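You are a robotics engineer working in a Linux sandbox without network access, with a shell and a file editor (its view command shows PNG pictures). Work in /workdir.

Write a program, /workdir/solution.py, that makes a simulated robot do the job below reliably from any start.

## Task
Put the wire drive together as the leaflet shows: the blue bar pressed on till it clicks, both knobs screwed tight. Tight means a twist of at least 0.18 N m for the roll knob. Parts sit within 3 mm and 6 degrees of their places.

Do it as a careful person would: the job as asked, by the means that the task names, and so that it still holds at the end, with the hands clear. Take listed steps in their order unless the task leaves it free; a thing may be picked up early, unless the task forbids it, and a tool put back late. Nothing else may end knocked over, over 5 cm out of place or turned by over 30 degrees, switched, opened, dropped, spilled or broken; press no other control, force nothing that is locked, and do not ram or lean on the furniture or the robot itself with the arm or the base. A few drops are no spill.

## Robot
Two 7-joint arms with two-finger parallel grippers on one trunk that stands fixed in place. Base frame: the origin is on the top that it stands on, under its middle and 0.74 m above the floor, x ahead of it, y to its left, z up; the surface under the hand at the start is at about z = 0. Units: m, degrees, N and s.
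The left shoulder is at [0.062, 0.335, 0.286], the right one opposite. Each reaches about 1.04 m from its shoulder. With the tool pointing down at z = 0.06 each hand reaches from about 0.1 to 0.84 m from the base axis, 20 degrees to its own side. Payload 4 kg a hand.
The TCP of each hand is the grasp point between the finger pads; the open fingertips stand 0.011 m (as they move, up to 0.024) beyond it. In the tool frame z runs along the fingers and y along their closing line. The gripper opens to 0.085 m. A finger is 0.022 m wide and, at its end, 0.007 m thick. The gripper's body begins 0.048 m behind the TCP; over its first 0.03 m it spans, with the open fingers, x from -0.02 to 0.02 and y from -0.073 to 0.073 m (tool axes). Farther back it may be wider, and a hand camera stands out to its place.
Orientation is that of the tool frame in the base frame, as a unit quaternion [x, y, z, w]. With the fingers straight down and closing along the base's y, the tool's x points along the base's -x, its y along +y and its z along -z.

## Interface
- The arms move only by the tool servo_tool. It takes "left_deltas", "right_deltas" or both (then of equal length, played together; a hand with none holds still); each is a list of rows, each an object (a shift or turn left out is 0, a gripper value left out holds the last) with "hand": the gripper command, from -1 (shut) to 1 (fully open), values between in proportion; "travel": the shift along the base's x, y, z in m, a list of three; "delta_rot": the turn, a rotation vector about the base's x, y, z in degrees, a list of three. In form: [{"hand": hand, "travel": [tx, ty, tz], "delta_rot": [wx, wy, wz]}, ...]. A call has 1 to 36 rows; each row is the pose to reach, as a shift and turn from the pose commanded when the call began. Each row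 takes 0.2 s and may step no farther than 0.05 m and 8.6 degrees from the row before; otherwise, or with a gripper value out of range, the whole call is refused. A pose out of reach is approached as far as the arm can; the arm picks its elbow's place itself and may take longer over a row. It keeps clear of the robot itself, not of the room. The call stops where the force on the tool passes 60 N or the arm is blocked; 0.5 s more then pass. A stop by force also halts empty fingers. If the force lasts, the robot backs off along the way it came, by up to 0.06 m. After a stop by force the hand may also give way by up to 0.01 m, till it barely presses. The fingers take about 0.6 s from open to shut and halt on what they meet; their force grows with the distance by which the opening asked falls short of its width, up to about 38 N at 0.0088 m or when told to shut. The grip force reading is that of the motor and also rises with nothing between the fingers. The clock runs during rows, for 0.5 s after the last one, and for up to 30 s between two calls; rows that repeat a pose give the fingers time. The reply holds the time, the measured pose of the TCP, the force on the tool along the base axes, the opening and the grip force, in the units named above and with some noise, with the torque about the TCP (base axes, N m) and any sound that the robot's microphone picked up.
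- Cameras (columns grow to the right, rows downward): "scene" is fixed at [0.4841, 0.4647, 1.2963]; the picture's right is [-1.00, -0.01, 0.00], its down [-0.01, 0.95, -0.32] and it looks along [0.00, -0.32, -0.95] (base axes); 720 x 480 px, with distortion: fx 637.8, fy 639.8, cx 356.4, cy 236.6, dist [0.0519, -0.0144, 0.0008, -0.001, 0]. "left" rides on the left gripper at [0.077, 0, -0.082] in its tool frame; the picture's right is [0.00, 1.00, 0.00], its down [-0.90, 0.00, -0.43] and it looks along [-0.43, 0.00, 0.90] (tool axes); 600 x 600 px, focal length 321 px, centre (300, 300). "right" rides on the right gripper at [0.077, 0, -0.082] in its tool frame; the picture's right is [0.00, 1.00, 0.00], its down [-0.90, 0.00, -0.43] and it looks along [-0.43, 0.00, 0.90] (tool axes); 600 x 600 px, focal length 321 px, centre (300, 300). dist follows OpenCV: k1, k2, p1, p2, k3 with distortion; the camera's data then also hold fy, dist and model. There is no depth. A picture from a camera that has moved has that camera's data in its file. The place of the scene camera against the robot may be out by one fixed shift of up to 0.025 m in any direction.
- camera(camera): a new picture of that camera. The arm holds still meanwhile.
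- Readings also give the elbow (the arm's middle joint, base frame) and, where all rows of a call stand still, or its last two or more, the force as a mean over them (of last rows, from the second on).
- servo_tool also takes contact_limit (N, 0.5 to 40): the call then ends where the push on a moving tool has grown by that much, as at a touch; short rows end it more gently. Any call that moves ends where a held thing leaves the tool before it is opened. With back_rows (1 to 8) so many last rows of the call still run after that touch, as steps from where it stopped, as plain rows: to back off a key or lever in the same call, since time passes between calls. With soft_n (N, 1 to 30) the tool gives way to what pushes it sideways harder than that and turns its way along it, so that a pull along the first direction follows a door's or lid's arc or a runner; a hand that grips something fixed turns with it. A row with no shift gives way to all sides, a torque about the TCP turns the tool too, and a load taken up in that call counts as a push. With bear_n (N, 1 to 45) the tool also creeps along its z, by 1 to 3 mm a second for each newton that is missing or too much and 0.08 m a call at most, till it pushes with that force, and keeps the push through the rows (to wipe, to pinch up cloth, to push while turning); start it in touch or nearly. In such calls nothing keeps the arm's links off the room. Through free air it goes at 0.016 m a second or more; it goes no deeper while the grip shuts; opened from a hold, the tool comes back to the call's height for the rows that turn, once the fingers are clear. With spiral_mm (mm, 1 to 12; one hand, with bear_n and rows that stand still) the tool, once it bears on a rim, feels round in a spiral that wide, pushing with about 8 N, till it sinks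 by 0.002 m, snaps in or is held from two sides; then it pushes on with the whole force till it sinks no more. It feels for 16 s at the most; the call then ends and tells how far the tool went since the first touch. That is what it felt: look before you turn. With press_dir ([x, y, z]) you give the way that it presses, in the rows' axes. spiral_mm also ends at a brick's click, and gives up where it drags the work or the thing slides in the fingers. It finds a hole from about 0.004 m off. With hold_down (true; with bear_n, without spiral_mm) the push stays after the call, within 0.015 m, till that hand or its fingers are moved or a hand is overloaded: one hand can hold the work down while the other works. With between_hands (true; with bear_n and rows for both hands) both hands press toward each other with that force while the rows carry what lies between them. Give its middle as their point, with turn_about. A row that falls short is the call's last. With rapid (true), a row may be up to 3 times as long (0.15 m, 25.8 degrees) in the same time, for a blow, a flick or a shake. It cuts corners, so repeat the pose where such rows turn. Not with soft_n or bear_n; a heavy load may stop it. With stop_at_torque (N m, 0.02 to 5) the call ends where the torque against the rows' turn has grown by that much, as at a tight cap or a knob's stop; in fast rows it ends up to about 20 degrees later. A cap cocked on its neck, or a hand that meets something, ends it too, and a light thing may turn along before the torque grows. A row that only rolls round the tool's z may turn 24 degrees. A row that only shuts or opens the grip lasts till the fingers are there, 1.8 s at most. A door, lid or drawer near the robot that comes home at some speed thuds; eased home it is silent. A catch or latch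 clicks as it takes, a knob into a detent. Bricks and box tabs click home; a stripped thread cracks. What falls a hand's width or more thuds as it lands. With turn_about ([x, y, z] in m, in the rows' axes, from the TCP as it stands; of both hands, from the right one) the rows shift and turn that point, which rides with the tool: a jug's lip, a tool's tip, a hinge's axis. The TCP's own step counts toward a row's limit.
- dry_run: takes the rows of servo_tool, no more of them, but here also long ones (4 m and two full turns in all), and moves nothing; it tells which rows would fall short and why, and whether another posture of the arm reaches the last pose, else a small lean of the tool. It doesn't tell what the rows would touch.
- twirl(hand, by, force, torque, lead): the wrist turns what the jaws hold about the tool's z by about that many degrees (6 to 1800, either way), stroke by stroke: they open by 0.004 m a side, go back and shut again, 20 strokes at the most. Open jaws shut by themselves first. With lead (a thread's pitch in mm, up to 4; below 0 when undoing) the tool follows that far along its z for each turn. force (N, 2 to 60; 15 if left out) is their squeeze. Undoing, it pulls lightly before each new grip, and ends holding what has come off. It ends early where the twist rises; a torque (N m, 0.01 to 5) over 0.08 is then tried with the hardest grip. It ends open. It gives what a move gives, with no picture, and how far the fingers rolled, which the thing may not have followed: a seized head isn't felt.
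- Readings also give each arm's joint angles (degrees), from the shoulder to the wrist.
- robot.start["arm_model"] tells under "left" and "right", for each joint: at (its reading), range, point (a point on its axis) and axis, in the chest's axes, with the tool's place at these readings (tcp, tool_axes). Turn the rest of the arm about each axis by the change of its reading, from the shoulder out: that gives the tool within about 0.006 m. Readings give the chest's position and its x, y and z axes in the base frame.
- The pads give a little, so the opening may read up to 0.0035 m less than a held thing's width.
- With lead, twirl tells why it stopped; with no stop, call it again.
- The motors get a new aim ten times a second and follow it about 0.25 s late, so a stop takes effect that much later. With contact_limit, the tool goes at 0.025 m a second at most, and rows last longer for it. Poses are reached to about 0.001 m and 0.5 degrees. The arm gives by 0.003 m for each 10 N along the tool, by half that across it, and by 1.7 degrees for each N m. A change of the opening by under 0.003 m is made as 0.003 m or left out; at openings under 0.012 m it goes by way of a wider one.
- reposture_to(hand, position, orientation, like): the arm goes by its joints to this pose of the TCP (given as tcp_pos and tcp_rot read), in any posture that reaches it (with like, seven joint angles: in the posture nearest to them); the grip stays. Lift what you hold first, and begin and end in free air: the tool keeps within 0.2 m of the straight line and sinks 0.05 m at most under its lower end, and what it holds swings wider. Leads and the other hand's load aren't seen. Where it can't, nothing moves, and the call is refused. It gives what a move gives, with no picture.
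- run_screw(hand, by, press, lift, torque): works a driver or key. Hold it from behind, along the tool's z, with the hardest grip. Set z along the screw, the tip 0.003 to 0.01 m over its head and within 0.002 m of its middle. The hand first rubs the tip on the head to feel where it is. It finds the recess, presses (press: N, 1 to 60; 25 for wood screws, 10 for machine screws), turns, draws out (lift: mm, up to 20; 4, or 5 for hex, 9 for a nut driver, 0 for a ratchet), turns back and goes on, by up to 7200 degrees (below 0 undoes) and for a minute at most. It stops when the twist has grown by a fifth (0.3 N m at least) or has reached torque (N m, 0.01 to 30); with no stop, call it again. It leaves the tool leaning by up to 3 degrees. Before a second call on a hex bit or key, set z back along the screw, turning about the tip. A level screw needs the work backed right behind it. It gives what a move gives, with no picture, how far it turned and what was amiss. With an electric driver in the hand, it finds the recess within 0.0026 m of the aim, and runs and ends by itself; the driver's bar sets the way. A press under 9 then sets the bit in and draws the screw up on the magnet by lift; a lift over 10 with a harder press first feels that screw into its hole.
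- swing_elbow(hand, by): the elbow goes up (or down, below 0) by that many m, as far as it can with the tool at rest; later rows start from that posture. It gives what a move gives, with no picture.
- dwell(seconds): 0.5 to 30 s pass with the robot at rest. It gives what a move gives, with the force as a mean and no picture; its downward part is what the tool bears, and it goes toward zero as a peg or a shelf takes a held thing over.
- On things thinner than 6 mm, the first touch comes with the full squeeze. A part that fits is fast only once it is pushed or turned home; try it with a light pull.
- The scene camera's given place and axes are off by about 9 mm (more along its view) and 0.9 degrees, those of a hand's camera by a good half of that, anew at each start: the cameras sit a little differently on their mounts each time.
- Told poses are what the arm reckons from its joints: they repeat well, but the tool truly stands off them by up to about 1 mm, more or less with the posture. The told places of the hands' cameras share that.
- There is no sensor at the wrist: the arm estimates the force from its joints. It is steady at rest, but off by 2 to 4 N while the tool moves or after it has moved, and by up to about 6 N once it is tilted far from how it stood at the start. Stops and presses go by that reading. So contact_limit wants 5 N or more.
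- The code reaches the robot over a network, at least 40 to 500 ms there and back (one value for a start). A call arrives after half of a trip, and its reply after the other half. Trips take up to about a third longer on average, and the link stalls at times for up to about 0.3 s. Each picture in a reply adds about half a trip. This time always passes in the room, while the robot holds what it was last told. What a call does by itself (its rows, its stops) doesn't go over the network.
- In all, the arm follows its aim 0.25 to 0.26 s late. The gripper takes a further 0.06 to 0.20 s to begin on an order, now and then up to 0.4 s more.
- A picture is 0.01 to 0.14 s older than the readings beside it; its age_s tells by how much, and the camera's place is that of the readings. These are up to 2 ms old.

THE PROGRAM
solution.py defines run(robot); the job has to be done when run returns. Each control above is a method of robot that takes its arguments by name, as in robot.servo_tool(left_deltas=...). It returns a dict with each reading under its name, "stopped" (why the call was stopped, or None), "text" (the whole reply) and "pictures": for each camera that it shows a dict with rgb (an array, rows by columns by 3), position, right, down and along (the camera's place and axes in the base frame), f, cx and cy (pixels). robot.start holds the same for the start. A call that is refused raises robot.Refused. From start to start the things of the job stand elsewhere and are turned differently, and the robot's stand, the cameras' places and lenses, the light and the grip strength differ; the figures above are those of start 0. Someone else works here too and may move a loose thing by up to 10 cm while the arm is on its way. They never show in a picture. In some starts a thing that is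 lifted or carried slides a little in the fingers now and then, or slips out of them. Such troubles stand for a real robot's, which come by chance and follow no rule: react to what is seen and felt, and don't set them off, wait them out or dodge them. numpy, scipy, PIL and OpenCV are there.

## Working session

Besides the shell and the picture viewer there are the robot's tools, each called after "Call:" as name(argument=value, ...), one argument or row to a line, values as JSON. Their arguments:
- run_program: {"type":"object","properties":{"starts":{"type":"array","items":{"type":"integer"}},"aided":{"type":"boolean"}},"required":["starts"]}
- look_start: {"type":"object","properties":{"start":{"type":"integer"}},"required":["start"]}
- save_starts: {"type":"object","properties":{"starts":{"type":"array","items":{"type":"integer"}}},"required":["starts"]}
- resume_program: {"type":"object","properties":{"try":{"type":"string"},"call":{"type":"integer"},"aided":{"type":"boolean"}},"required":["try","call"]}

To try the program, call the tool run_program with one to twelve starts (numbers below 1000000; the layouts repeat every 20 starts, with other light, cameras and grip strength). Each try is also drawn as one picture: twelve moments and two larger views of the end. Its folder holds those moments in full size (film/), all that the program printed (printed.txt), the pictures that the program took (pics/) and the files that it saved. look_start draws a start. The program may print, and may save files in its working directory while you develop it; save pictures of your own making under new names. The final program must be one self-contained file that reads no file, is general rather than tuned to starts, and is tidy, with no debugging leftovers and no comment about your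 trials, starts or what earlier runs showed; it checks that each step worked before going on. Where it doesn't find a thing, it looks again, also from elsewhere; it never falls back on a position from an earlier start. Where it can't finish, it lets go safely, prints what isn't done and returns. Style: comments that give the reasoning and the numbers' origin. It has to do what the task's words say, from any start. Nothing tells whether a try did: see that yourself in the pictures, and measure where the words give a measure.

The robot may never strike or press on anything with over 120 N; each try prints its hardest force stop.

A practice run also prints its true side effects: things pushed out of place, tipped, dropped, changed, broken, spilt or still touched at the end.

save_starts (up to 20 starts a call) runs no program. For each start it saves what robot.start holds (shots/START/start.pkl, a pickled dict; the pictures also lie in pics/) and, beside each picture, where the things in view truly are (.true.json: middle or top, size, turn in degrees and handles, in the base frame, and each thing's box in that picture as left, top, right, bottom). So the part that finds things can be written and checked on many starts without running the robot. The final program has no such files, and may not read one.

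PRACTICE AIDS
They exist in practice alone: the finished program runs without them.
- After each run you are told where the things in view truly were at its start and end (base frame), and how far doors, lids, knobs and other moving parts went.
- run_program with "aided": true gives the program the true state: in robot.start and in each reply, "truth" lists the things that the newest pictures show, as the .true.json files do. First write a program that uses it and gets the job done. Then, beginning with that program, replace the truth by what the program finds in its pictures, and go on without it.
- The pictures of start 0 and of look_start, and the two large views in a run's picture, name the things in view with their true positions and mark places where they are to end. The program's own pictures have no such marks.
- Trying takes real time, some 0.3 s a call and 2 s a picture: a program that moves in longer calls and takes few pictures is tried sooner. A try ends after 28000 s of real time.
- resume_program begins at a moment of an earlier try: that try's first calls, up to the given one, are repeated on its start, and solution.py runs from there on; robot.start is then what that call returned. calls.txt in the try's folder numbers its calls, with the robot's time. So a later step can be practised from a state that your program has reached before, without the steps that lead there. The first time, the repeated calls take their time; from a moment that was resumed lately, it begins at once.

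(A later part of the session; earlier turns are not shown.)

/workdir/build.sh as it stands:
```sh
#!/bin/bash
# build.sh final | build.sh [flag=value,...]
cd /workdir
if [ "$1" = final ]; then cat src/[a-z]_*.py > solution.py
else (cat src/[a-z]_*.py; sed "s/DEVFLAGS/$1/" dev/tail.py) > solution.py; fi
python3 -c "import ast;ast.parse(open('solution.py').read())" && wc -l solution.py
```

```bash
cd /workdir && cat src/e_job.py
```

```text
# ---------------------------------------------------------------------------- the job

PITCH = 1.25   # of the studs' M8 thread
KNOB_WIDTH = KNOB.pinches[0].width
TIGHT = 0.18   # N m, as the task asks


class Job:
    def __init__(self, robot):
        self.arms = [Arm(robot, side) for side in ('left', 'right')]
        self.arm, self.bench, self.planner, self.load = self.arms[0], None, None, None
        self.bare = []  # close pictures of the housing before anything was put on it
        self.vain_searches = 0

    def do(self):
        self.set_up()
        for kind in KINDS:
            if kind is BAR:
                # The guide stands in a shallow socket, and cannot be got at once the bar is on.
                guide = self.bench.fitted.pop(0)
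                self.install(GUIDE, guide.pose, self.height_over(GUIDE, guide.pose))
            for seat in kind.seats:
                self.install(kind, self.bench.housing @ seat)

    def wanted(self, kind):
        """How many parts of a kind are still to be fitted."""
        return len(kind.seats) - sum(part.kind is kind for part in (self.bench.fitted if self.bench else []))

    # -- getting to know the table

    def set_up(self):
        """Find the leaflet and the housing, choose the working hand, and calibrate its camera."""
        views, leaflet, length = self.survey()
        self.arm, spare = sorted(self.arms, key=lambda arm: apply(inv(leaflet), arm.shoulder)[1])
        # The spare hand swings out round its shoulder, which leaves its wrist's roll as it is.
        swing = turn(z=20 * spare.outward - spare.heading(spare.pose))
        spare.move(shift(*spare.shoulder) @ swing @ shift(*-spare.shoulder) @ spare.pose, step=45)
        for guess in find_housing(views, leaflet_solids(leaflet, length)):
            self.bench = Bench(guess, leaflet, length)
            self.planner = Planner(self.arm, self.bench)
            # Errors of the camera's seat show between views from different sides and heights.
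            close_ups, sightings = [], []
            for view in self.circle(apply(guess, 60 * UP), (220, 90, 90, 90, 90, 220)):
                sighting, borne_out = housing_in(view, guess)
                if borne_out > 0.55:
                    close_ups.append(view)
                    sightings.append(sighting)
            if len(close_ups) < 3:
                continue
            mount, housing, supports = calibrate(close_ups, sightings)
            if np.median(supports) > 0.7:
                self.arm.mount = mount
                self.bare = [view for view in close_ups if view.tool[2, 3] < 200] or close_ups
                views = [view for view in views if view.arm is self.arm] + close_ups
                self.bench.place(housing, trace_leaflet(views, leaflet), LEAFLET_LENGTH)
                for view in views:
                    self.bench.update(view)
                return
        raise Unfinished('the housing was not found')

    def survey(self):
        """Pictures from both hands, and the leaflet's pose and length."""
        views = []
        for arm in self.arms:
            # At this height the fingers pass 100 mm over the leaflet.
            arm.move(shift(*arm.pose[:2, 3], 390) @ DOWN, step=45)
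            arm.grip(FULLY_OPEN)
        for stops in ([(580, 170), (440, 170), (300, 170)], [(360, 240), (500, 130), (230, 130)]):
            for arm in self.arms:
                for x, y in stops:
                    arm.move(shift(x, y * arm.outward, 390) @ DOWN, step=45)
                    views.append(arm.look())
            leaflet = find_leaflet(views)
            if leaflet:
                return views, *leaflet
        raise Unfinished('the leaflet was not found, so the arm cannot keep clear of it')

    def circle(self, point, distances):
        """Pictures of a point from these heights over it, from sides as different as can be."""
        views = []
        for distance in distances:
            tools = self.planner.vantages(point, distance, (0,))
            tools.sort(key=lambda tool: -round(min(
                [90] + [angle_between(tool[:3, 0], view.tool[:3, 0]) for view in views
                        if apart(tool, view.tool) < 20]) / 30))
            if any(self.travel(tool) for tool in tools[:3]):
                views.append(self.arm.look())
        return views

    # -- moving about

    def travel(self, goal, *onward):
        """Go to a pose by a clear route from which the arm can go onward; tells whether there was one."""
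        for route in itertools.islice(self.planner.routes(goal, self.load), 6):
            if self.arm.can_follow(going_on(route, onward)):
                if not self.arm.follow(route, 30 if self.load else 45):
                    self.check_load()
                    raise Setback('the arm was stopped on its way')
                return True
        return False

    def go(self, goal):
        if not self.travel(goal):
            raise Setback('there is no clear way')

    def rise(self, distance):
        self.arm.move(shift(z=distance) @ self.arm.pose, step=15)

    def look_at(self, point, distance, part=None):
        """The loose parts in a new picture of a place; none if it cannot be looked at."""
        tools = self.planner.vantages(point, distance)
        if part:
            tools.sort(key=lambda tool: -round(5 * self.planner.sight(tool, part)))
        if any(self.travel(tool) for tool in tools[:3]):
            return self.bench.update(self.arm.look())
        return []

    # -- taking a part

    def known(self, kind):
        return [part for part in self.bench.loose if part.kind is kind]

    def search_housing(self, kind):
        """Unless all loose parts of a kind have been seen well, look for one that fell on the housing."""
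        if sum(part.trust > 0.6 for part in self.known(kind)) >= self.wanted(kind):
            return
        self.arm.grip(FULLY_OPEN)
        pairs = [(before, self.arm.look()) for before in self.bare if self.travel(before.tool)]
        for _, view in pairs:
            self.bench.update(view)
        part = pairs and perched_part(pairs, kind, self.bench.housing, self.bench.solids(), self.bench.fixtures())
        if part:
            self.bench.loose.append(part)

    def find(self, kind, seat, holds):
        """The part of that kind to take next; searches the table if none is known."""
        places = [np.array([x, y, 0.0]) for x in range(100, 1000, 200) for y in range(-400, 500, 200)]
        while not self.known(kind):
            if not places:
                self.vain_searches += 1
                raise (Setback if self.vain_searches < 3 else Unfinished)(f'no {kind.name} was found')
            places.sort(key=lambda place: norm(place - self.arm.pose[:3, 3]) + 2 * norm(place - seat[:3, 3]))
            self.look_at(places.pop(0), 200)
        known = sorted(self.known(kind), key=lambda part: (not part.is_perched, apart(part.pose, seat)))
        return next((part for part in known[:-1] if part.is_perched or self.planner.grasp(part, holds)), known[-1])

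    def confirm(self, part, seen):
        """The part as a close picture has just shown it; someone may have moved it."""
        if part in self.bench.loose:
            self.bench.loose.remove(part)
        same = [new for new in seen if new.kind is part.kind and apart(new.pose, part.pose) < 120]
        if not same:
            self.planner.failed.append(self.arm.pose)
            raise Setback(f'the {part.kind.name} is not where it was')
        return min(same, key=lambda new: apart(new.pose, part.pose))

    def approach(self, part, holds):
        """Bring the open hand over a part, and plan the grasp anew on what it sees on the way."""
        is_confirmed = part.is_perched  # such a part has just been seen from all sides
        for _ in range(6):
            grasp = self.planner.grasp(part, holds)
            stand_off = grasp and grasp.tool @ shift(z=-STAND_OFF)
            is_in_view = grasp and not part.is_perched and self.planner.sight(stand_off, part) > 0.8
            if not is_confirmed and not is_in_view:
                part, is_confirmed = self.confirm(part, self.look_at(part.pose[:3, 3], 90, part)), True
                continue
            if grasp is None:
                break
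            self.arm.grip(grasp.width + grasp.gap)
            left = inv(self.arm.pose) @ stand_off
            if is_confirmed and norm(left[:3, 3]) < 15 and norm(turn_of(left)) < 25:
                return part, grasp
            if not self.travel(stand_off, grasp.tool):
                self.planner.failed.append(grasp.tool)
            elif is_in_view:
                part, is_confirmed = self.confirm(part, self.bench.update(self.arm.look())), True
            else:
                return part, grasp
        raise Setback(f'no way to take the {part.kind.name} was found')

    def take(self, part, grasp):
        """Close the fingers on a part, measure how it sits in them, and lift it off the table."""
        kind = part.kind
        self.arm.move(grasp.tool @ shift(z=-55), grasp.tool, step=5, contact_limit=10)
        # The arm gives by 3 mm for 10 N, so falling short tells of a lighter touch, too.
        arrived = not self.arm.reply['stopped'] and apart(self.arm.pose, grasp.tool) < 2.2
        self.bench.loose.remove(part)
        if arrived:
            self.arm.grip(0)
        if not arrived or not self.grips(grasp.width):
            self.arm.grip(grasp.width + grasp.gap)
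            self.arm.move(grasp.tool @ shift(z=-STAND_OFF), step=15)
            self.planner.failed.append(grasp.tool)
            raise Setback(f'the fingers missed the {kind.name}')
        # The pads centre the part and may turn it, but one on the table still stands on it.
        view = self.arm.look()
        centred = view.tool @ shift(y=-(inv(view.tool) @ part.pose)[1, 3]) @ inv(view.tool) @ part.pose
        if part.is_perched:
            pose, borne_out = fit_pose([view], kind, centred, (2, 1, 1, 1, 4, 1), axes=view.tool)
        else:
            spread = (2, 2, 0.2, 0, 0, 4 if part.is_upright() else 0.5)
            pose, borne_out = fit_pose([view], kind, squared_up(view, kind, centred), spread)
        self.load = Load(kind, inv(view.tool) @ pose, self.arm.opening, borne_out)

    def grips(self, width):
        """The pads give, so the opening may read up to 3.5 mm less than the part is wide."""
        return -4 < self.arm.opening - width < 2

    def check_load(self):
        if self.load and (not self.grips(self.load.width) or 'left the' in str(self.arm.reply['stopped'])):
            name, self.load = self.load.kind.name, None
            raise Setback(f'the {name} slipped out')

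    def measure_load(self):
        """Check that the part is still in the fingers, and find how far it has slid there."""
        self.check_load()
        kind, view = self.load.kind, self.arm.look()
        others = [solid for part in self.bench.fitted for solid in part.solids()]
        expected = view.tool @ self.load.pose
        pose, borne_out = fit_pose([view], kind, expected, (1, 0.5, 0.3, 0.5, 1, 1), others, view.tool)
        if borne_out < 0.85 * self.load.support:
            # Between flat pads a part can only slide along them and turn about their closing line.
            pivot = view.tool @ shift(*self.load.pose[:3, 3])
            slid = best_pose([view], kind, [pivot @ shift(x, 0, z) @ turn(y=pitch) @ inv(pivot) @ expected
                                            for pitch in range(-16, 17, 4) for x in range(-6, 7)
                                            for z in range(-8, 9)], others)
            pose, borne_out = max((pose, borne_out + 0.05),
                                  fit_pose([view], kind, slid, (2, 0.5, 2, 0.5, 4, 1), others, view.tool),
                                  key=lambda fit: fit[1])
        if borne_out < 0.5 * self.load.support:
            raise Setback(f'the {kind.name} sits awry in the fingers')
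        self.load = self.load._replace(pose=inv(view.tool) @ pose)

    def let_go(self, gap):
        self.arm.grip(self.load.width + gap)
        self.load = None

    def set_down(self, holds=None):
        """Put the load on a free spot of the table."""
        places = itertools.chain(*(itertools.islice(self.planner.resting_places(self.load, wish), 6)
                                   for wish in (holds, None)))
        for tool in places:
            if self.travel(shift(z=45) @ tool, tool, tool @ shift(z=-STAND_OFF)):
                break
        else:
            raise Setback(f'there is no place for the {self.load.kind.name}')
        self.check_load()
        self.arm.move(shift(z=-1) @ tool, step=3, contact_limit=6)
        self.check_load()
        self.bench.loose.append(released(self.load, tool))
        self.let_go(PICK_GAP)
        self.arm.move(self.arm.pose @ shift(z=-STAND_OFF), step=15)
        self.bench.update(self.arm.look())

    # -- putting a part in its place

    def home(self, seat, near):
        """The tool's pose that has the load on its seat, by the least turn from a given pose."""
        period, twist = self.load.kind.period, yaw_of(inv(seat) @ near @ self.load.pose)
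        return seat @ turn(z=period * round(twist / period) if period else twist) @ inv(self.load.pose)

    def insert(self, seat, home):
        """Carry the load over its seat and lower it; if it catches, feel for the way in."""
        kind = self.load.kind
        # It hovers so high that it clears the pins even if it has slid down in the fingers.
        hover = shift(z=PIN_TOP + 12 - (seat[2, 3] - kind.height / 2))
        self.go(hover @ self.home(seat, home))
        for attempt in range(3):
            self.measure_load()
            home = self.home(seat, home)
            if lean_of(home) > 12 or clearance(home, self.load.width, NARROW_GAP, self.bench.obstacles()) < 0.3:
                raise Setback(f'the {kind.name} has slid too far in the fingers')
            self.arm.move(shift(z=-3) @ hover @ home, shift(z=kind.entry + 3) @ home, step=3, contact_limit=8)
            self.check_load()
            self.arm.move(shift(z=kind.drop) @ home, step=2, contact_limit=8)
            # Once it is half way in it is caught, and finds the rest better without the fingers.
            caught = home[2, 3] + max((kind.entry + kind.drop) / 2, kind.drop + 2)
            if attempt and self.arm.pose[2, 3] > caught:
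                self.arm.bear(8, spiral_mm=3)
            self.check_load()
            if self.arm.pose[2, 3] < caught:
                return
            self.arm.move(hover @ home, step=8)
        raise Setback(f'the {kind.name} does not go into its place')

    def bring(self, kind, seat):
        """Fetch a part, by way of better spots if need be, to its seat; tells whether it needs no more."""
        for _ in range(6):
            holds = self.planner.holds(kind, seat)
            part, grasp = self.approach(self.find(kind, seat, holds), holds)
            self.take(part, grasp)
            if grasp.home is None:
                self.set_down(holds)
                continue
            self.insert(seat, grasp.home)
            if kind is KNOB:
                self.load = None
                return self.run_down(seat)
            self.let_go(NARROW_GAP)
            self.rise(50)
            return kind is not BAR
        raise Setback(f'the {kind.name} could not be stood within reach')

    def upright_tool(self, point):
        """The tool pointing down at a point, in its present yaw."""
        return pose_of(np.r_[point, 0, 0, self.arm.stance()[5]])

    def height_over(self, kind, seat):
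        """How far over its seat the part stands; None if it is not there or sits awry.

        One picture cannot tell a millimetre of height from the part's play, so three are taken.
        """
        views = self.circle(seat[:3, 3], [70] * 3)
        if not views:
            raise Setback(f'the place of the {kind.name} cannot be looked at')
        others = [solid for part in self.bench.fitted for solid in part.solids()]
        others += placed(HOUSING.solids, self.bench.housing, -0.5)
        pose = best_pose(views, kind, [shift(z=z) @ seat for z in np.arange(-1, kind.entry + 3, 0.5)], others)
        pose, borne_out = fit_pose(views, kind, pose, (0.7, 0.7, 3, 2, 2, 3), others)
        off = inv(seat) @ pose
        if borne_out < 0.68 or norm(off[:2, 3]) > 2 or angle_between(off[:3, 2], UP) > 5:
            return None
        return off[2, 3]

    def press(self, kind, seat, height):
        """Press a part's top with the fingertips, the bar ever harder; tells whether it clicked."""
        opening = 14 if kind in (DRIVE, PRESSURE) else 0  # astride the stud or pin
        self.arm.grip(opening)
        tool = self.upright_tool(seat[:3, 3] + (kind.height / 2 + fingertip(opening)) * UP)
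        self.go(shift(z=height + 12) @ tool)
        clicks = self.arm.clicks
        self.arm.move(tool, step=2, contact_limit=6)
        for force in (30, 38, 45) if kind is BAR else (10,):  # push fits take up to 30 N
            if self.arm.clicks == clicks:
                self.arm.bear(force)
        self.arm.move(shift(z=40) @ tool, step=15)
        return self.arm.clicks > clicks

    def screw(self, seat, height):
        """Take hold of a knob that stands on its stud, and run it down; tells whether it is tight."""
        self.arm.grip(KNOB_WIDTH + PICK_GAP)
        tool = self.upright_tool(seat[:3, 3] + (height + KNOB.tips + fingertip(KNOB_WIDTH)) * UP)
        self.go(shift(z=25) @ tool)
        if not self.arm.move(tool, step=4, contact_limit=8):
            raise Setback('the fingers met something beside the knob')
        return self.run_down(seat)

    def run_down(self, seat):
        """Twirl the knob till the twist rises, then tighten it; tells whether it is tight."""
        home = seat[2, 3] + KNOB.tips + fingertip(KNOB_WIDTH)
        tight = False
        for _ in range(5):  # a call ends after a minute, some 2.5 of the 6 turns
            # The fingertips circle over the bar, so they follow no more than a turn past home.
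            turns = (self.arm.pose[2, 3] - home) / PITCH + 1
            if turns < 0.3:
                break
            self.arm.twirl(by=float(min(360 * turns, 1800)), force=15, torque=0.25, lead=PITCH)
            if self.arm.reply['stopped']:
                tight = 'twist' in self.arm.reply['stopped'] and self.tighten(np.r_[seat[:2, 3], home + 0.5])
                break
        self.rise(50)
        return tight

    def tighten(self, point):
        """Turn the knob on with the hardest grip till the pads slip on it; tells whether it is tight.

        They slip at about 0.3 N m, which does the thread no harm. One reading of the torque is
        good to 0.1 N m only, so many are averaged, and set against those with open fingers.
        """
        def twists(count):
            readings = []
            for _ in range(count):
                self.arm.move(self.arm.pose @ turn(z=6), stop_at_torque=0.7)
                readings.append(self.arm.twist)
            return readings

        start = np.r_[point, 0, 0, self.arm.heading(self.arm.pose) + 180 + 75]
        self.arm.follow([self.arm.stance(), np.r_[point + 3 * UP, start[3:]], start], 3)
        idle = twists(9)
        self.arm.grip(0)
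        gripping = twists(15)[3:]
        self.arm.grip(KNOB_WIDTH + PICK_GAP)
        return np.mean(gripping) - np.mean(idle) > TIGHT

    def install(self, kind, seat, height=None):
        """Bring one part to its seat and fasten it, going on each time from what pictures show."""
        fast, presses, trouble = kind not in (BAR, KNOB), 0, 'it does not stay in its place'
        for attempt in itertools.count():
            if fast and height is not None and height < 1.5:
                self.bench.fitted.append(Part(kind, seat))
                return
            if attempt == 14:
                raise Unfinished(f'the {kind.name} could not be fitted: {trouble}')
            try:
                if height is None or presses == 2:  # what two presses do not seat is taken off again
                    if attempt or not self.known(kind):
                        self.search_housing(kind)
                    presses = 0
                    fast = self.bring(kind, seat)
                elif kind is KNOB:
                    fast = self.screw(seat, max(height, 0))
                else:
                    presses += 1
                    fast = self.press(kind, seat, height) or fast
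                height = self.height_over(kind, seat)
            except Setback as setback:
                height, trouble = self.recover(kind, seat), setback

    def recover(self, kind, seat):
        """Get clear, put down what is held, and see where things are; returns the part's height over its seat."""
        where = self.arm.pose[:3, 3] * [1, 1, 0]
        with contextlib.suppress(Setback):
            if self.arm.pose[2, 3] < 130 and norm(where[:2] - self.bench.housing[:2, 3]) < 80:
                self.rise(50)
            if self.load:
                self.set_down()
            elif norm(where[:2] - seat[:2, 3]) < 40:
                return self.height_over(kind, seat)
            else:
                self.look_at(where, 150)
        return None

    def withdraw(self):
        """Put down whatever is still held, at worst right where it is, and lift the hand clear."""
        with contextlib.suppress(Setback):
            if self.load:
                self.set_down()
        with contextlib.suppress(Setback):
            if self.load:
                self.arm.move(shift(z=-self.arm.pose[2, 3]) @ self.arm.pose, step=4, contact_limit=6)
                self.let_go(PICK_GAP)
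            if self.planner:
                self.travel(self.upright_tool(np.r_[self.arm.pose[:2, 3], 250]))


def run(robot):
    job = Job(robot)
    try:
        job.do()
    except (Unfinished, Setback) as reason:
        print(f'Stopped: {reason}. Not done:', ', '.join(kind.name for kind in KINDS if job.wanted(kind)))
    job.withdraw()
```

```bash
cd /workdir && ./build.sh final && cp -r src /tmp/src_025 && cat dev/tail.py && cat dev/t_chg.py
```

```text
1828 solution.py


# ============================================================================ DEV ONLY
import pickle, functools, time, traceback, zlib
np.set_printoptions(precision=1, suppress=True, linewidth=220)
TRACE, TAPE, DEPTH = [], [], [0]
DEV = dict(DEVFLAGS)


def show(x):
    if isinstance(x, np.ndarray) and x.shape == (4, 4):
        if x[2, 2] < -0.3:
            return f'T{stance_of(x)}'
        return f'P{np.r_[x[:3, 3], turn_of(x)]}'
    if isinstance(x, Part): return f'<{x.kind.name} {show(x.pose)} d{x.trust:.1f}>'
    if isinstance(x, Kind): return x.name
    if isinstance(x, Grasp): return f'G({show(x.tool)} w{x.width:.0f}+{x.gap:.0f} {"stage" if x.home is None else "direct"})'
    if isinstance(x, Load): return f'L({x.pose[:3, 3].round(2).tolist()} {turn_of(x.pose @ DOWN)} w{x.width:.1f} s{x.support:.2f})'
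    if isinstance(x, (list, tuple)):
        return '[' + ', '.join(show(y) for y in x) + ']' if len(x) < 10 else f'[{len(x)}]'
    if isinstance(x, float): return f'{x:.2f}'
    if isinstance(x, (View, Arm, Bench, Job)): return ''
    return str(x)


def note(*a):
    TRACE.append(f'{len(TAPE):3d} ' + '  ' * DEPTH[0] + ' '.join(map(str, a)))


def traced(owner, name, after=None, quiet=False):
    f = getattr(owner, name) if owner else globals()[name]
    @functools.wraps(f)
    def g(*a, **k):
        if not quiet: note(name, *[show(x) for x in a if not (isinstance(x, list) and x and isinstance(x[0], tuple))], k or '')
        DEPTH[0] += 1; t0 = time.process_time()
        try:
            r = f(*a, **k)
        except Exception as e:
            if not getattr(e, 'noted', 0): note('!!', type(e).__name__, e); e.noted = 1
            raise
        finally:
            DEPTH[0] -= 1
        dt = time.process_time() - t0
        extra = after(a[0]) if after else ''
        if r is not None or extra: note(' ' + (name if quiet else '') + '->', show(r), extra, f'({dt:.0f}s cpu)' if dt > 3 else '')
        return r
    setattr(owner, name, g) if owner else globals().__setitem__(name, g)


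def arm_state(a):
    r = a.reply
    return f"t{r['time_s']:.0f} {show(a.pose)} q7 {r[a.side + '_joint angles'][6]:.0f} w{a.opening:.1f} F{r[a.side + '_wrist_force']} Tz{r[a.side + '_torque'][2]} " + ' '.join(
        l[:110] for l in r['text'].split('\n') if not l.startswith(('left', 'right', 'chest', 'time_s')))


for n in 'install search_housing find approach look_at set_down insert press screw recover'.split():
    if hasattr(Job, n): traced(Job, n)
for n in 'take measure_load'.split(): traced(Job, n, lambda j: show(j.load))
for n in 'height_over tighten'.split(): traced(Job, n, lambda j: '.', quiet=True)
for n in 'follow bear twirl'.split(): traced(Arm, n, arm_state, quiet=True)
traced(Arm, 'grip', lambda a: f'{a.opening:.1f}', quiet=True)
traced(Planner, 'grasp', lambda p: '.', quiet=True); traced(None, 'perched_part', lambda v: '.', quiet=True)
traced(Bench, 'update', quiet=True)
for n in 'find_leaflet trace_leaflet find_housing housing_in calibrate'.split(): traced(None, n, quiet=True)
_fit = fit_pose
def fit_pose(*a, **k):
    r = _fit(*a, **k)
    import sys
    if sys._getframe(1).f_code.co_name in ('take', 'measure_load', 'height_over'):
        d = inv(a[2]) @ r[0]
        note('fit', show(r[0]), 'moved', (r[0] - a[2])[:3, 3].round(2).tolist(), turn_of(d), f's{r[1]:.2f}')
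    return r


class Recorder:
    def __init__(s, robot): s.robot, s.start, s.Refused = robot, robot.start, robot.Refused
    def __getattr__(s, name):
        def call(**k):
            r = getattr(s.robot, name)(**k)
            TAPE.append((name, k, {**r, 'pictures': {c: {**p, 'rgb': None} for c, p in r.get('pictures', {}).items()}}))
            if name == 'dry_run' and 'every row' not in r['text']: note('dry', r['text'][:200])
            if name == 'camera': note('pic')
            return r
        return call


if DEV.get('noscrew'):
    Job.run_down = lambda s, seat: (s.arm.twirl(by=240, force=15, torque=0.25, lead=PITCH), s.rise(50), True)[2]
    _h = Job.height_over
    Job.height_over = lambda s, k, seat: (lambda h: 0.0 if k is KNOB and h is not None else h)(_h(s, k, seat))
if DEV.get('drop'):
    # test harness: lose the load somewhere on the way, once for each part of these kinds
    _follow, _dropped, _rng = Arm.follow, set(), np.random.default_rng(DEV.get('seed', 0) + int(time.time()))
    def follow(s, stances, step, **o):
        job = JOB[0]
        if job.load and step == 30 and sum(map(job.wanted, KINDS)) not in _dropped and job.load.kind.name[0] in DEV['drop'] and stances[-1][2] > 100:
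            _dropped.add(sum(map(job.wanted, KINDS))); poses = between(stances, step)
            lo, hi = DEV.get('where', (0.15, 0.7)); far = np.array([norm(p[:2, 3] - stances[0][:2]) for p in poses]); k = int(np.argmax(far >= far[-1] * _rng.uniform(lo, hi))) + 1
            rows = s.rows(poses[:k][:32] + [poses[min(k, len(poses) - 1)]])
            rows[s.side + '_deltas'][-2]['hand'] = rows[s.side + '_deltas'][-1]['hand'] = 0.2
            s.read(s.robot.servo_tool(**rows)); s.grip(0); note('DROPPED', show(s.pose))
            return False
        return _follow(s, stances, step, **o)
    Arm.follow = follow
if DEV.get('litter'):
    # test harness: drop one chosen part over the housing until it stays there, picture it, and stop
    _follow2, _rng2, _n = Arm.follow, np.random.default_rng(int(time.time() * 1000)), [0]
    _step = int(_rng2.choice(DEV['litter']))
    def follow2(s, stances, step, **o):
        job = JOB[0]
        if job.load and step == 30 and sum(map(job.wanted, KINDS)) <= 8 - _step and stances[-1][2] > 100 and norm(stances[-1][:2] - job.bench.housing[:2, 3]) < 70 and sum(map(job.wanted, KINDS)) not in _n:
            _n.append(sum(map(job.wanted, KINDS)))
            poses = between(stances, step); far = np.array([norm(p[:2, 3] - stances[-1][:2]) for p in poses]); k = int(np.argmax(far <= _rng2.uniform(*DEV.get('far', (8, 60))))) + 1
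            if k > 30: _follow2(s, [s.stance()] + [stance_of(p, s.stance()[5]) for p in poses[:k - 20]], 29); poses = poses[k - 20:]; k = 20
            rows = s.rows(poses[:k] + [poses[min(k, len(poses) - 1)]])
            rows[s.side + '_deltas'][-2]['hand'] = rows[s.side + '_deltas'][-1]['hand'] = 2 * (job.load.width + 9) / 85 - 1
            s.read(s.robot.servo_tool(**rows)); s.grip(0); note('DROPPED', show(s.pose))
            if DEV.get('collect'):
                kind = job.load.kind; job.load = None; job.rise(50); s.grip(85); note('COLLECT', kind.name, sum(map(job.wanted, KINDS)))
                for v in job.circle(apply(job.bench.housing, 60 * UP), (110,) * 4): job.bench.update(v)
                if len(job.known(kind)) < job.wanted(kind): raise Unfinished('collected')
                raise Setback('landed on the table')
            return False
        return _follow2(s, stances, step, **o)
    Arm.follow = follow2
JOB = []
_do = Job.do
Job.do = lambda s: (JOB.append(s), _do(s))[1]
_run = run
def run(robot):
    t0 = time.time()
    try:
        _run(Recorder(robot))
    except Exception:
        note(traceback.format_exc()); print(traceback.format_exc()[-600:])
    finally:
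        if 'REPLAY' not in globals():
            open('trace.txt', 'w').write('\n'.join(TRACE) + '\n')
            pickle.dump(({**robot.start, 'pictures': {}}, TAPE, TRACE, *([(JOB[0].arm.mount, JOB[0].bench.housing, JOB[0].bench.leaflet)] if JOB and JOB[0].bench else [])), open('log.pkl', 'wb'))
        print(f'{len(TAPE)} calls, {time.time() - t0:.0f} s;', list(dict.fromkeys(l.split('!! ')[1].replace('Setback ', '') for l in TRACE if '!! ' in l)))
exec(open('/workdir/dev/rv.py').read())
# t_chg.py run n x,y,z half
r=Run(sys.argv[1]); N=int(sys.argv[2]); pt=[float(x) for x in sys.argv[3].split(',')]; half=int(sys.argv[4]); bare=[r.view(k) for k in r.close if 0] 
first=sorted(k for k in r.files if k<=r.close[-1])[-6:]; bare=[v for v in map(r.view,first) if v.tool[2,3]<200]
V=[r.view(n) for n in sorted(k for k in r.files if k<=N)[-len(bare):]]; T=[];U=[]
for b,v in zip(bare,V):
    print(apart(b.tool,v.tool),turn_of(inv(b.tool)@v.tool)); c=changes(b,v); T.append(crop(v,pt,half,360//(2*half)+1)); v.rgb=v.rgb*(0.35+0.65*c[...,None]); U.append(crop(v,pt,half,360//(2*half)+1))
mont(T+U,'pics/t.png',len(T))
```

Call:
run_program(
  starts=[306,307],
)

```text
start 306: the program ran to its end; ended at 998 s after 321 calls; force stops 0; side effects: none; picture: runs/025_start306/film.png
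truly, at the start (base frame, m): drive roll middle [0.655, 0.116, 0.006], turned 1.0 degrees; pressure roll middle [0.57, -0.118, 0.006], turned 176.0 degrees; drive roll middle [0.262, -0.059, 0.006], turned 129.0 degrees; pressure roll middle [0.454, 0.159, 0.006], turned -44.0 degrees; wire guide middle [0.619, -0.114, 0.013], turned 63.0 degrees; roll knob middle [0.566, 0.124, 0.016], turned 12.0 degrees; roll knob middle [0.516, -0.163, 0.016], turned 156.0 degrees; keeper bar middle [0.393, -0.113, 0.008], turned 99.0 degrees; leaflet middle [0.444, -0.315, 0.133], turned 177.0 degrees
truly, at the end (base frame, m): drive roll middle [0.564, 0.019, 0.067], turned 179.0 degrees; pressure roll middle [0.564, -0.016, 0.067], turned 44.0 degrees; drive roll middle [0.496, 0.019, 0.067], turned -2.0 degrees; pressure roll middle [0.496, -0.016, 0.067], turned 164.0 degrees; wire guide middle [0.53, 0.0, 0.071], turned 0.0 degrees; roll knob middle [0.564, 0.019, 0.088], turned -155.0 degrees; roll knob middle [0.496, 0.019, 0.088], turned 8.0 degrees; keeper bar middle [0.53, -0.016, 0.082], turned 180.0 degrees; leaflet middle [0.444, -0.315, 0.133], turned 177.0 degrees

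start 307: the program ran to its end; ended at 1034 s after 377 calls; force stops 0; side effects: none; picture: runs/025_start307/film.png
truly, at the start (base frame, m): drive roll middle [0.445, 0.105, 0.006], turned 55.0 degrees; pressure roll middle [0.529, 0.114, 0.006], turned -16.0 degrees; drive roll middle [0.184, -0.058, 0.006], turned -158.0 degrees; pressure roll middle [0.651, -0.04, 0.006], turned 95.0 degrees; wire guide middle [0.637, 0.093, 0.013], turned 39.0 degrees; roll knob middle [0.655, -0.101, 0.016], turned -28.0 degrees; roll knob middle [0.219, 0.012, 0.016], turned -71.0 degrees; keeper bar middle [0.342, -0.05, 0.008], turned -42.0 degrees; leaflet middle [0.57, -0.302, 0.133], turned -173.0 degrees
truly, at the end (base frame, m): drive roll middle [0.564, 0.019, 0.067], turned 88.0 degrees; pressure roll middle [0.496, -0.016, 0.067], turned -166.0 degrees; drive roll middle [0.496, 0.019, 0.067], turned 178.0 degrees; pressure roll middle [0.564, -0.016, 0.067], turned -14.0 degrees; wire guide middle [0.53, 0.0, 0.071], turned 0.0 degrees; roll knob middle [0.564, 0.019, 0.088], turned -108.0 degrees; roll knob middle [0.496, 0.019, 0.088], turned 122.0 degrees; keeper bar middle [0.53, -0.015, 0.082], turned 0.0 degrees; leaflet middle [0.57, -0.302, 0.133], turned -173.0 degrees
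```

View /workdir/runs/025_start306/film.png

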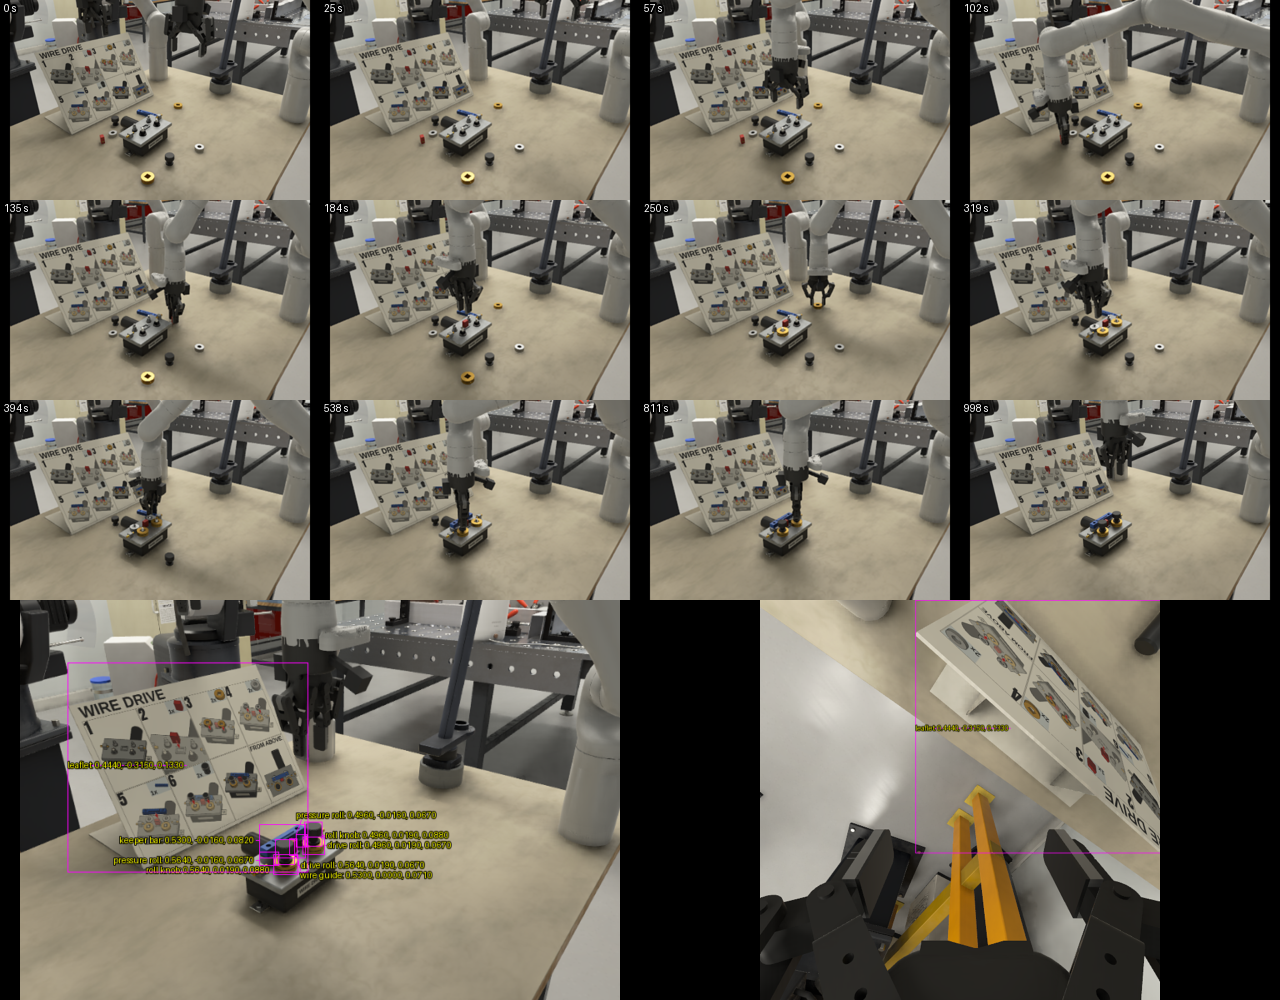

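```bash
cd /workdir; cat runs/025_start30*/printed.txt; ls runs/025_start306; tail -40 runs/025_start306/calls.txt | cut -c1-200; cat dev/rv.py; cat dev/t_tq.py
```

```text
calls.txt
film
film.png
pics
printed.txt
solution.py
282 933.5 s twirl
283 937.4 s servo_tool
284 939.0 s servo_tool
285 940.5 s servo_tool
286 942.0 s servo_tool
287 943.6 s servo_tool
288 945.1 s servo_tool
289 946.7 s servo_tool
290 948.2 s servo_tool
291 949.7 s servo_tool
292 951.3 s servo_tool
293 953.0 s servo_tool
294 955.0 s servo_tool
295 956.9 s servo_tool
296 958.4 s servo_tool
297 960.0 s servo_tool
298 961.9 s servo_tool
299 963.5 s servo_tool
300 965.0 s servo_tool
301 966.5 s servo_tool
302 968.1 s servo_tool
303 970.0 s servo_tool
304 971.6 s servo_tool
305 973.5 s servo_tool
306 975.4 s servo_tool
307 977.0 s servo_tool
308 978.5 s servo_tool
309 980.0 s servo_tool
310 982.4 s servo_tool
311 982.8 s dry_run
312 984.8 s servo_tool
313 985.2 s camera
314 985.9 s dry_run
315 989.8 s servo_tool
316 990.2 s camera
317 990.9 s dry_run
318 994.8 s servo_tool
319 995.3 s camera
320 996.0 s dry_run
321 998.0 s servo_tool
exec(open('/workdir/dev/lib.py').read())
import os,re,json
np.set_printoptions(precision=1,suppress=True,linewidth=200)
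class Run:
    def __init__(s,d):
        d=d if os.path.isdir(d) else glob.glob(f'/workdir/runs/{d}')[0]; s.dir=d
        L=pickle.load(open(d+'/log.pkl','rb')); s.start,s.tape,s.trace=L[:3]
        fs=sorted((f for f in glob.glob(d+'/pics/*.png') if not os.path.basename(f).startswith('000')),key=lambda f:int(os.path.basename(f).split('_')[0]))
        s.files={i+1:f for (i,t),f in zip([(i,t) for i,t in enumerate(s.tape) if t[0]=='camera'],fs)}
        s.arms={'left':FakeArm(),'right':FakeArm()}
        idx=[int(l[:4]) for l in s.trace if 'housing_in->' in l]; s.close=idx; s.side=s.tape[idx[0]-1][1]['camera']
        if len(L)>3: s.arms[s.side].mount,s.housing,s.leaflet=L[3]
        else:
            f=d+'/cal.pkl'
            if not os.path.exists(f):
                g=[np.array(re.findall(r'-?\d+\.?\d*',l.split('P[')[1].split(']')[0]),float) for l in s.trace if 'housing_in->' in l]
                m,H,_=calibrate([s.view(i) for i in idx],[nudge(x) for x in g])
                l=[l for l in s.trace if 'trace_leaflet->' in l][0]
                pickle.dump((m,H,nudge(np.array(re.findall(r'-?\d+\.?\d*',l.split('P[')[1].split(']')[0]),float))),open(f,'wb'))
            s.arms[s.side].mount,s.housing,s.leaflet=pickle.load(open(f,'rb'))
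    def view(s,n):
        name,k,r=s.tape[n-1]; h=k['camera']; a=s.arms[h]; a.side=h; pic=r['pictures'][h]
        r=next(t[2] for t in s.tape[n-1::-1] if h+'_tcp_pos' in t[2])
        a.pose=shift(*np.array(r[h+'_tcp_pos'])*1e3); a.pose[:3,:3]=Rotation.from_quat(r[h+'_tcp_rot']).as_matrix(); a.opening=r[h+'_grip_width']*1e3
        v=View({**pic,'rgb':cv2.imread(s.files[n])[:,:,::-1]},a); v.n=n; return v
    def bench(s): return Bench(s.housing,s.leaflet,LEAFLET_LENGTH)
def crop(v,pt,half=40,sc=4,things=(),others=()):
    return overlay(v,things,sc,(np.array(pt,float),2*half*sc),others)
import pickle,sys,glob,numpy as np
np.set_printoptions(precision=2,suppress=True,linewidth=200)
for d in sys.argv[1:]:
  for d in sorted(glob.glob('runs/'+d)):
    L=pickle.load(open(d+'/log.pkl','rb')); tape=L[1]; rows=[]
    for n,k,r in tape:
        if k.get('stop_at_torque'):
            side='left' if 'left_deltas' in k else 'right'; rows.append((r[side+'_torque'][2],bool(r['stopped']),r[side+'_tcp_pos'][2]))
    for i in range(0,len(rows),24):
        a=np.array(rows[i:i+24]); print(d[5:],'idle %.2f'%a[:9,0].mean(),'grip %.2f'%a[12:,0].mean(),'diff %.2f'%(a[12:,0].mean()-a[:9,0].mean()),a[9:,0],'stops',int(a[:,1].sum()))
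```

```bash
cd /workdir && cat dev/key.sh dev/tr.sh; dev/key.sh 024_start212 250 420 170 | head -120
```

```text
#!/bin/bash
dev/tr.sh $1 ${2:-0} ${3:-9999} ${4:-140} | grep -E "!!|DROPPED|^ *[0-9]+ (take|approach|install)|height_over|follow-> False|tighten|grasp-> None|Traceback|Error" | sed 's/ q7.*Tz[-0-9.]*//; s/Setback //'
#!/bin/bash
# tr.sh run from to [width]
sed 's/left joints allow.*//; s/right joints allow.*//; s/; the commanded pose is now.*//; s/  */ /g; s/\[ /[/g; s/-0\. /0 /g; s/\. / /g' /workdir/runs/$1/trace.txt | awk -v a=${2:-0} -v b=${3:-9999} '$1>=a && $1<=b' | grep -v " pic$" | grep -v "^ *[0-9]* grip-> " | cut -c1-${4:-170}
250 approach <pressure roll P[552 1.3 75.8 44.7 29.6 -126.7] d3.6> 
253 take <pressure roll P[552 1.3 75.8 44.7 29.6 -126.7] d3.6> G(T[553.5 9.5 96.7 -2.9 -5.6 63.2] w30+10 stage) 
262 approach <pressure roll P[738.8 -44.7 6 0 0 4.2] d0.8> 
265 take <pressure roll P[738.8 -47.9 6 0 0 -7.8] d1.4> G(T[737.5 -44.8 29 -13.9 -5.7 112.2] w30+10 stage) 
274 approach <pressure roll P[373.2 48.4 6 0 0 -9.1] d1.5> 
277 take <pressure roll P[373 48 6 0 0 2.3] d1.5> G(T[372.3 43.1 27.5 0 0 82.3] w30+10 direct) 
296 height_over-> -0.31  
296 install pressure roll P[496.6 -15.6 67 0 0 0.8] 
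296 approach <pressure roll P[300.8 -1.7 6 0 0 -10 ] d1.3> 
299 !! the pressure roll is not where it was
316 approach <pressure roll P[300.2 -3.3 6 0 0 7.6] d0.8> 
320 take <pressure roll P[299.6 -0.6 6 0 0 6.2] d1.5> G(T[295.5 -3.6 27.5 0 0 36.2] w30+10 direct) 
326 DROPPED T[478.5 -4.1 116.5 -0.3 0.2 85.4]
326 !! the pressure roll slipped out
336 height_over-> None  
398 !! no pressure roll was found
```

```bash
cd /workdir && python3 dev/t_chg.py 024_start212 363 450,31,15 45
```

```text
59.11573394621774 [-0.4 -0.1  0.2]
236.58408653161783 [-0.2  0.2 90. ]
203.75301224767207 [  0.3  -0.5 149.8]
117.44296488083056 [ 20.7  -6.7 -89. ]
```

```bash
cd /workdir && dev/tr.sh 024_start212 322 356 200; python3 dev/t_chg.py 024_start212 350 450,31,15 45
```

```text
323 fit P[299.5 -0.1 6 0 0 6.2] moved [0.15, 0.22, -0.03] [0 0 -0.] s0.86
323 -> None L([-6.03, 0.09, 22.02] [-0.1 -0.1 29.9] w29.9 s0.86) 
323 insert P[496.6 -15.6 67 0 0 0.8] T[496.7 -20.6 88.5 0 0 90.8] 
326 DROPPED T[478.5 -4.1 116.5 -0.3 0.2 85.4]
326 !! Setback the pressure roll slipped out
326 recover pressure roll P[496.6 -15.6 67 0 0 0.8] 
327 follow-> True t650 T[478.3 -4.5 167.5 -0.3 0.2 85.4] q7 49 w0.0 F[-0.5, 0.6, 0.2] Tz-0.06 
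329 follow-> True t651 T[496.7 -15.1 136.1 0.2 -0.2 90.1] q7 45 w0.0 F[0.6, 0.5, 0.6] Tz0.06 
332 follow-> True t655 T[496.3 -15.8 136.9 -0.2 -0.2 179.7] q7 -32 w0.0 F[-1.1, -0.4, -0.1] Tz0.1 
335 follow-> True t659 T[496.5 -15.1 136.9 -0.1 0.4 -89.8] q7 -109 w0.0 F[-0.1, -1.3, 0.1] Tz0.11 
336 fit P[496.4 -15 67.9 -0.3 -0.1 0.8] moved [-0.21, 0.61, -0.11] [-0.3 -0.1 0 ] s0.34
336 height_over-> None  
336 search_housing pressure roll 
339 follow-> True t668 T[531 4.9 150.6 0 0.3 60.3] q7 76 w85.1 F[-0.6, -1.1, -0.2] Tz0.08 
342 follow-> True t672 T[530.6 4.1 150.2 0.3 0.1 149.8] q7 -2 w85.1 F[-1.1, -0.4, 1.0] Tz0.21 
345 follow-> True t676 T[531.7 5 149 0 -0.5 -120.3] q7 -81 w85.1 F[-1.1, -0.6, 0.3] Tz0.12 
349 follow-> True t686 T[531 4.4 149.7 -0.3 -0.3 0.2] q7 128 w85.1 F[-0.5, -0.6, 0.1] Tz0.17 
350 update-> [<roll knob P[370.3 -41 15.5 0 0 0 ] d1.1>] 
350 update-> [] 
350 update-> [] 
350 update-> [] 
350 perched_part-> None  (8s cpu)
350 find pressure roll P[496.6 -15.6 67 0 0 0.8] 
350 look_at [500 0 0.] 200 
352 follow-> True t700 T[499.8 0.3 200.6 0.1 0.2 59.9] q7 74 w85.1 F[0.4, -0.2, 0.1] Tz0.01 
353 update-> [<roll knob P[370.1 -40.6 15.5 0 0 0 ] d1.0>] 
353 -> [<roll knob P[370.1 -40.6 15.5 0 0 0 ] d1.0>] 
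353 look_at [500 -200 0.] 200 
353 -> [] 
353 look_at [300 0 0.] 200 
355 follow-> True t703 T[299.9 -0.1 199.5 0 0 59.9] q7 56 w85.1 F[-0.2, -1.3, -0.1] Tz0.1 
356 update-> [<roll knob P[369.8 -37.9 15.5 0 0 0 ] d1.0>, <keeper bar P[223.8 120.2 7.8 0 0 92.3] d0.9>] 
356 -> [<roll knob P[369.8 -37.9 15.5 0 0 0 ] d1.0>, <keeper bar P[223.8 120.2 7.8 0 0 92.3] d0.9>] 
356 look_at [500 200 0.] 200 
0.5916079783099819 [-0.3  0.1 -0.2]
0.8062257748299532 [-0.1 -0.2  0. ]
0.6480740698407019 [0.  0.4 0.1]
0.45825756949560215 [ 0.  -0.2  0. ]
```

View /workdir/pics/t.png

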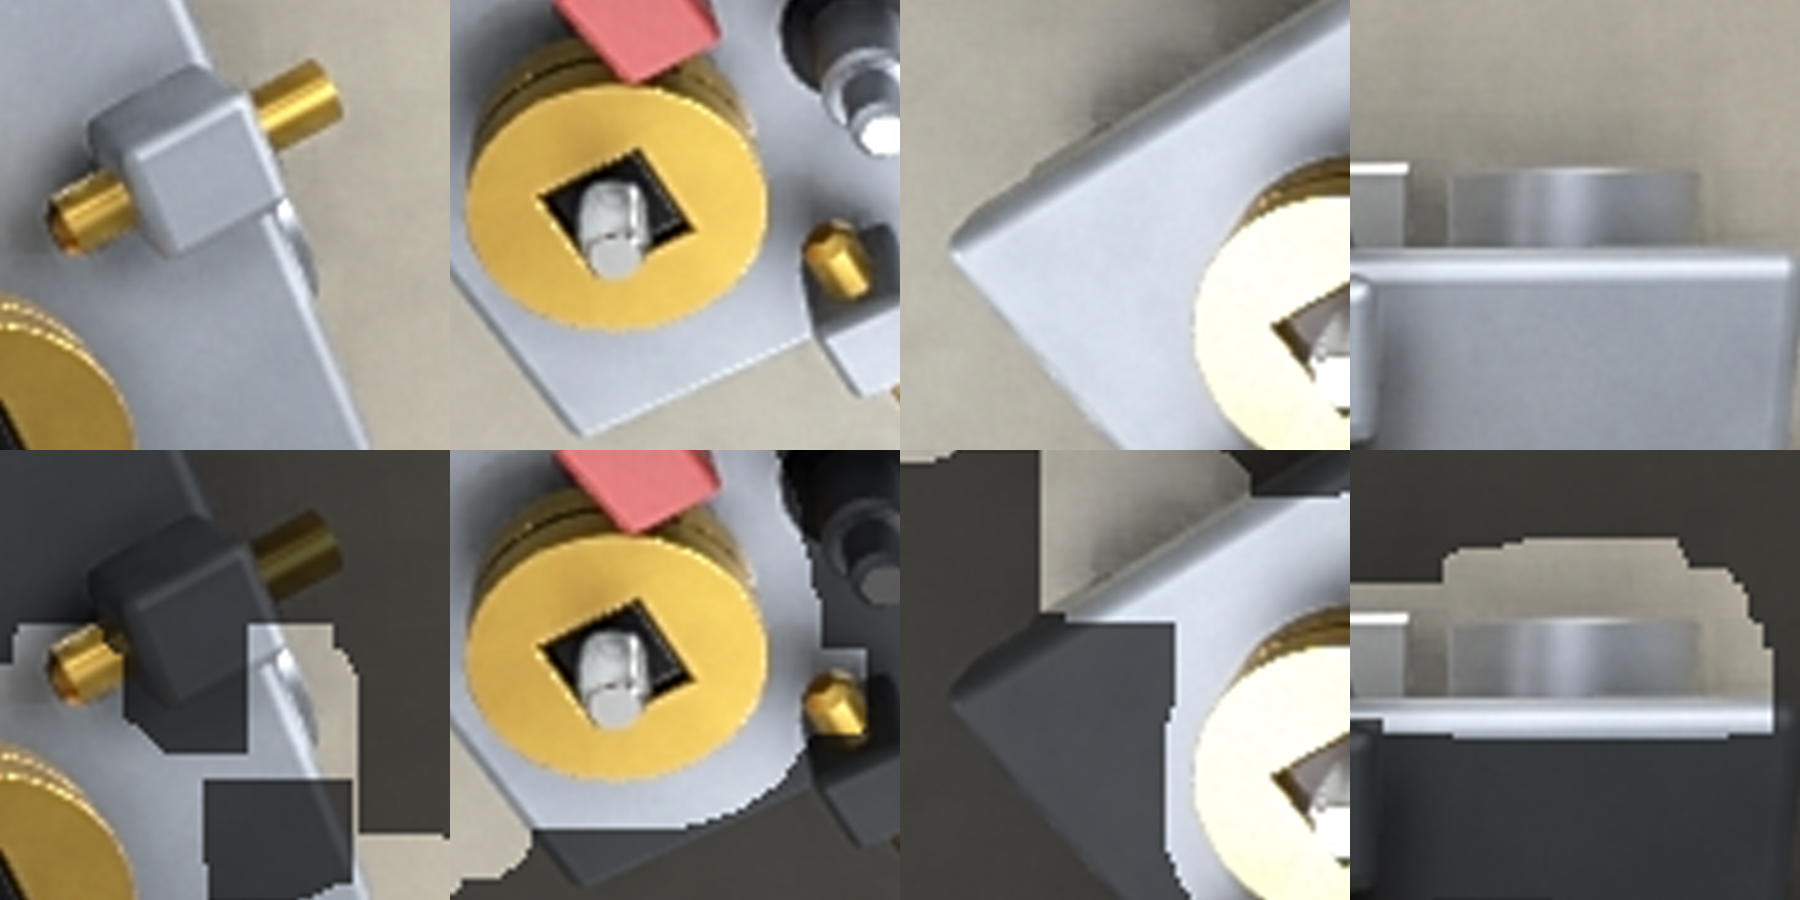

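```bash
cd /workdir && cat dev/t_see.py dev/show.py dev/t_k.py; python3 dev/t_see.py 024_start212 450,31,15 336 400
```

```text
exec(open('/workdir/dev/rv.py').read())
# t_see.py run x,y,z from to : list pictures that show the point
r=Run(sys.argv[1]); p=np.array([float(x) for x in sys.argv[2].split(',')]); fix=r.bench().fixtures(); out=[]
for n in sorted(r.files):
    if int(sys.argv[3])<=n<=int(sys.argv[4]):
        v=r.view(n)
        if v.inside(v.project(p[None]),15)[0] and not hidden_by(fix+v.hand(1),p[None],v.eye)[0]: out.append(f'{n}({v.detail_at(p):.1f})')
print(' '.join(out))
exec(open('/workdir/dev/rv.py').read())
# show.py half sc cols run:n:x,y,z ...
T=[]; R={}; half,sc,cols=map(int,sys.argv[1:4])
for a in sys.argv[4:]:
    d,ns,pt=a.split(':'); r=R.setdefault(d,None) or Run(d); R[d]=r
    for n in map(int,ns.split(',')):
        n=min(k for k in r.files if k>=n); v=r.view(n); fix=r.bench().fixtures(); P=spot_parts(v,Tints(v,fix),fix)
        im=crop(v,[float(x) for x in pt.split(',')],half,sc,[(p.kind,p.pose) for p in P]); cv2.putText(im,f'{d} {n}',(3,14),0,.45,(0,255,255)); T.append(im)
mont(T,'/workdir/pics/t.png',cols)
exec(open('/workdir/dev/rv.py').read())
np.set_printoptions(precision=2)
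_f=fit_pose
def fit_pose(v,k,p,*a,**kw):
    r=_f(v,k,p,*a,**kw); print('   ',k.name,p[:3,3].round(1),'->',r[0][:3,3].round(1),turn_of(r[0]).round(),round(r[1],2),'shown',round(in_sight(v[0],Part(k,r[0]),fix),2)); return r
T=[]
for a in sys.argv[1:]:
    d,ns=a.split(':'); r=Run(d); fix=r.bench().fixtures()
    for n in map(int,ns.split(',')):
        v=r.view(n); print(d,n); P=spot_parts(v,Tints(v,fix),fix); print([(p.kind.name,p.pose[:3,3].round(1)) for p in P])
        T.append(overlay(v,[(p.kind,p.pose) for p in P],1))
mont(T,'pics/t.png',3)
350(1.5) 356(0.9)
```

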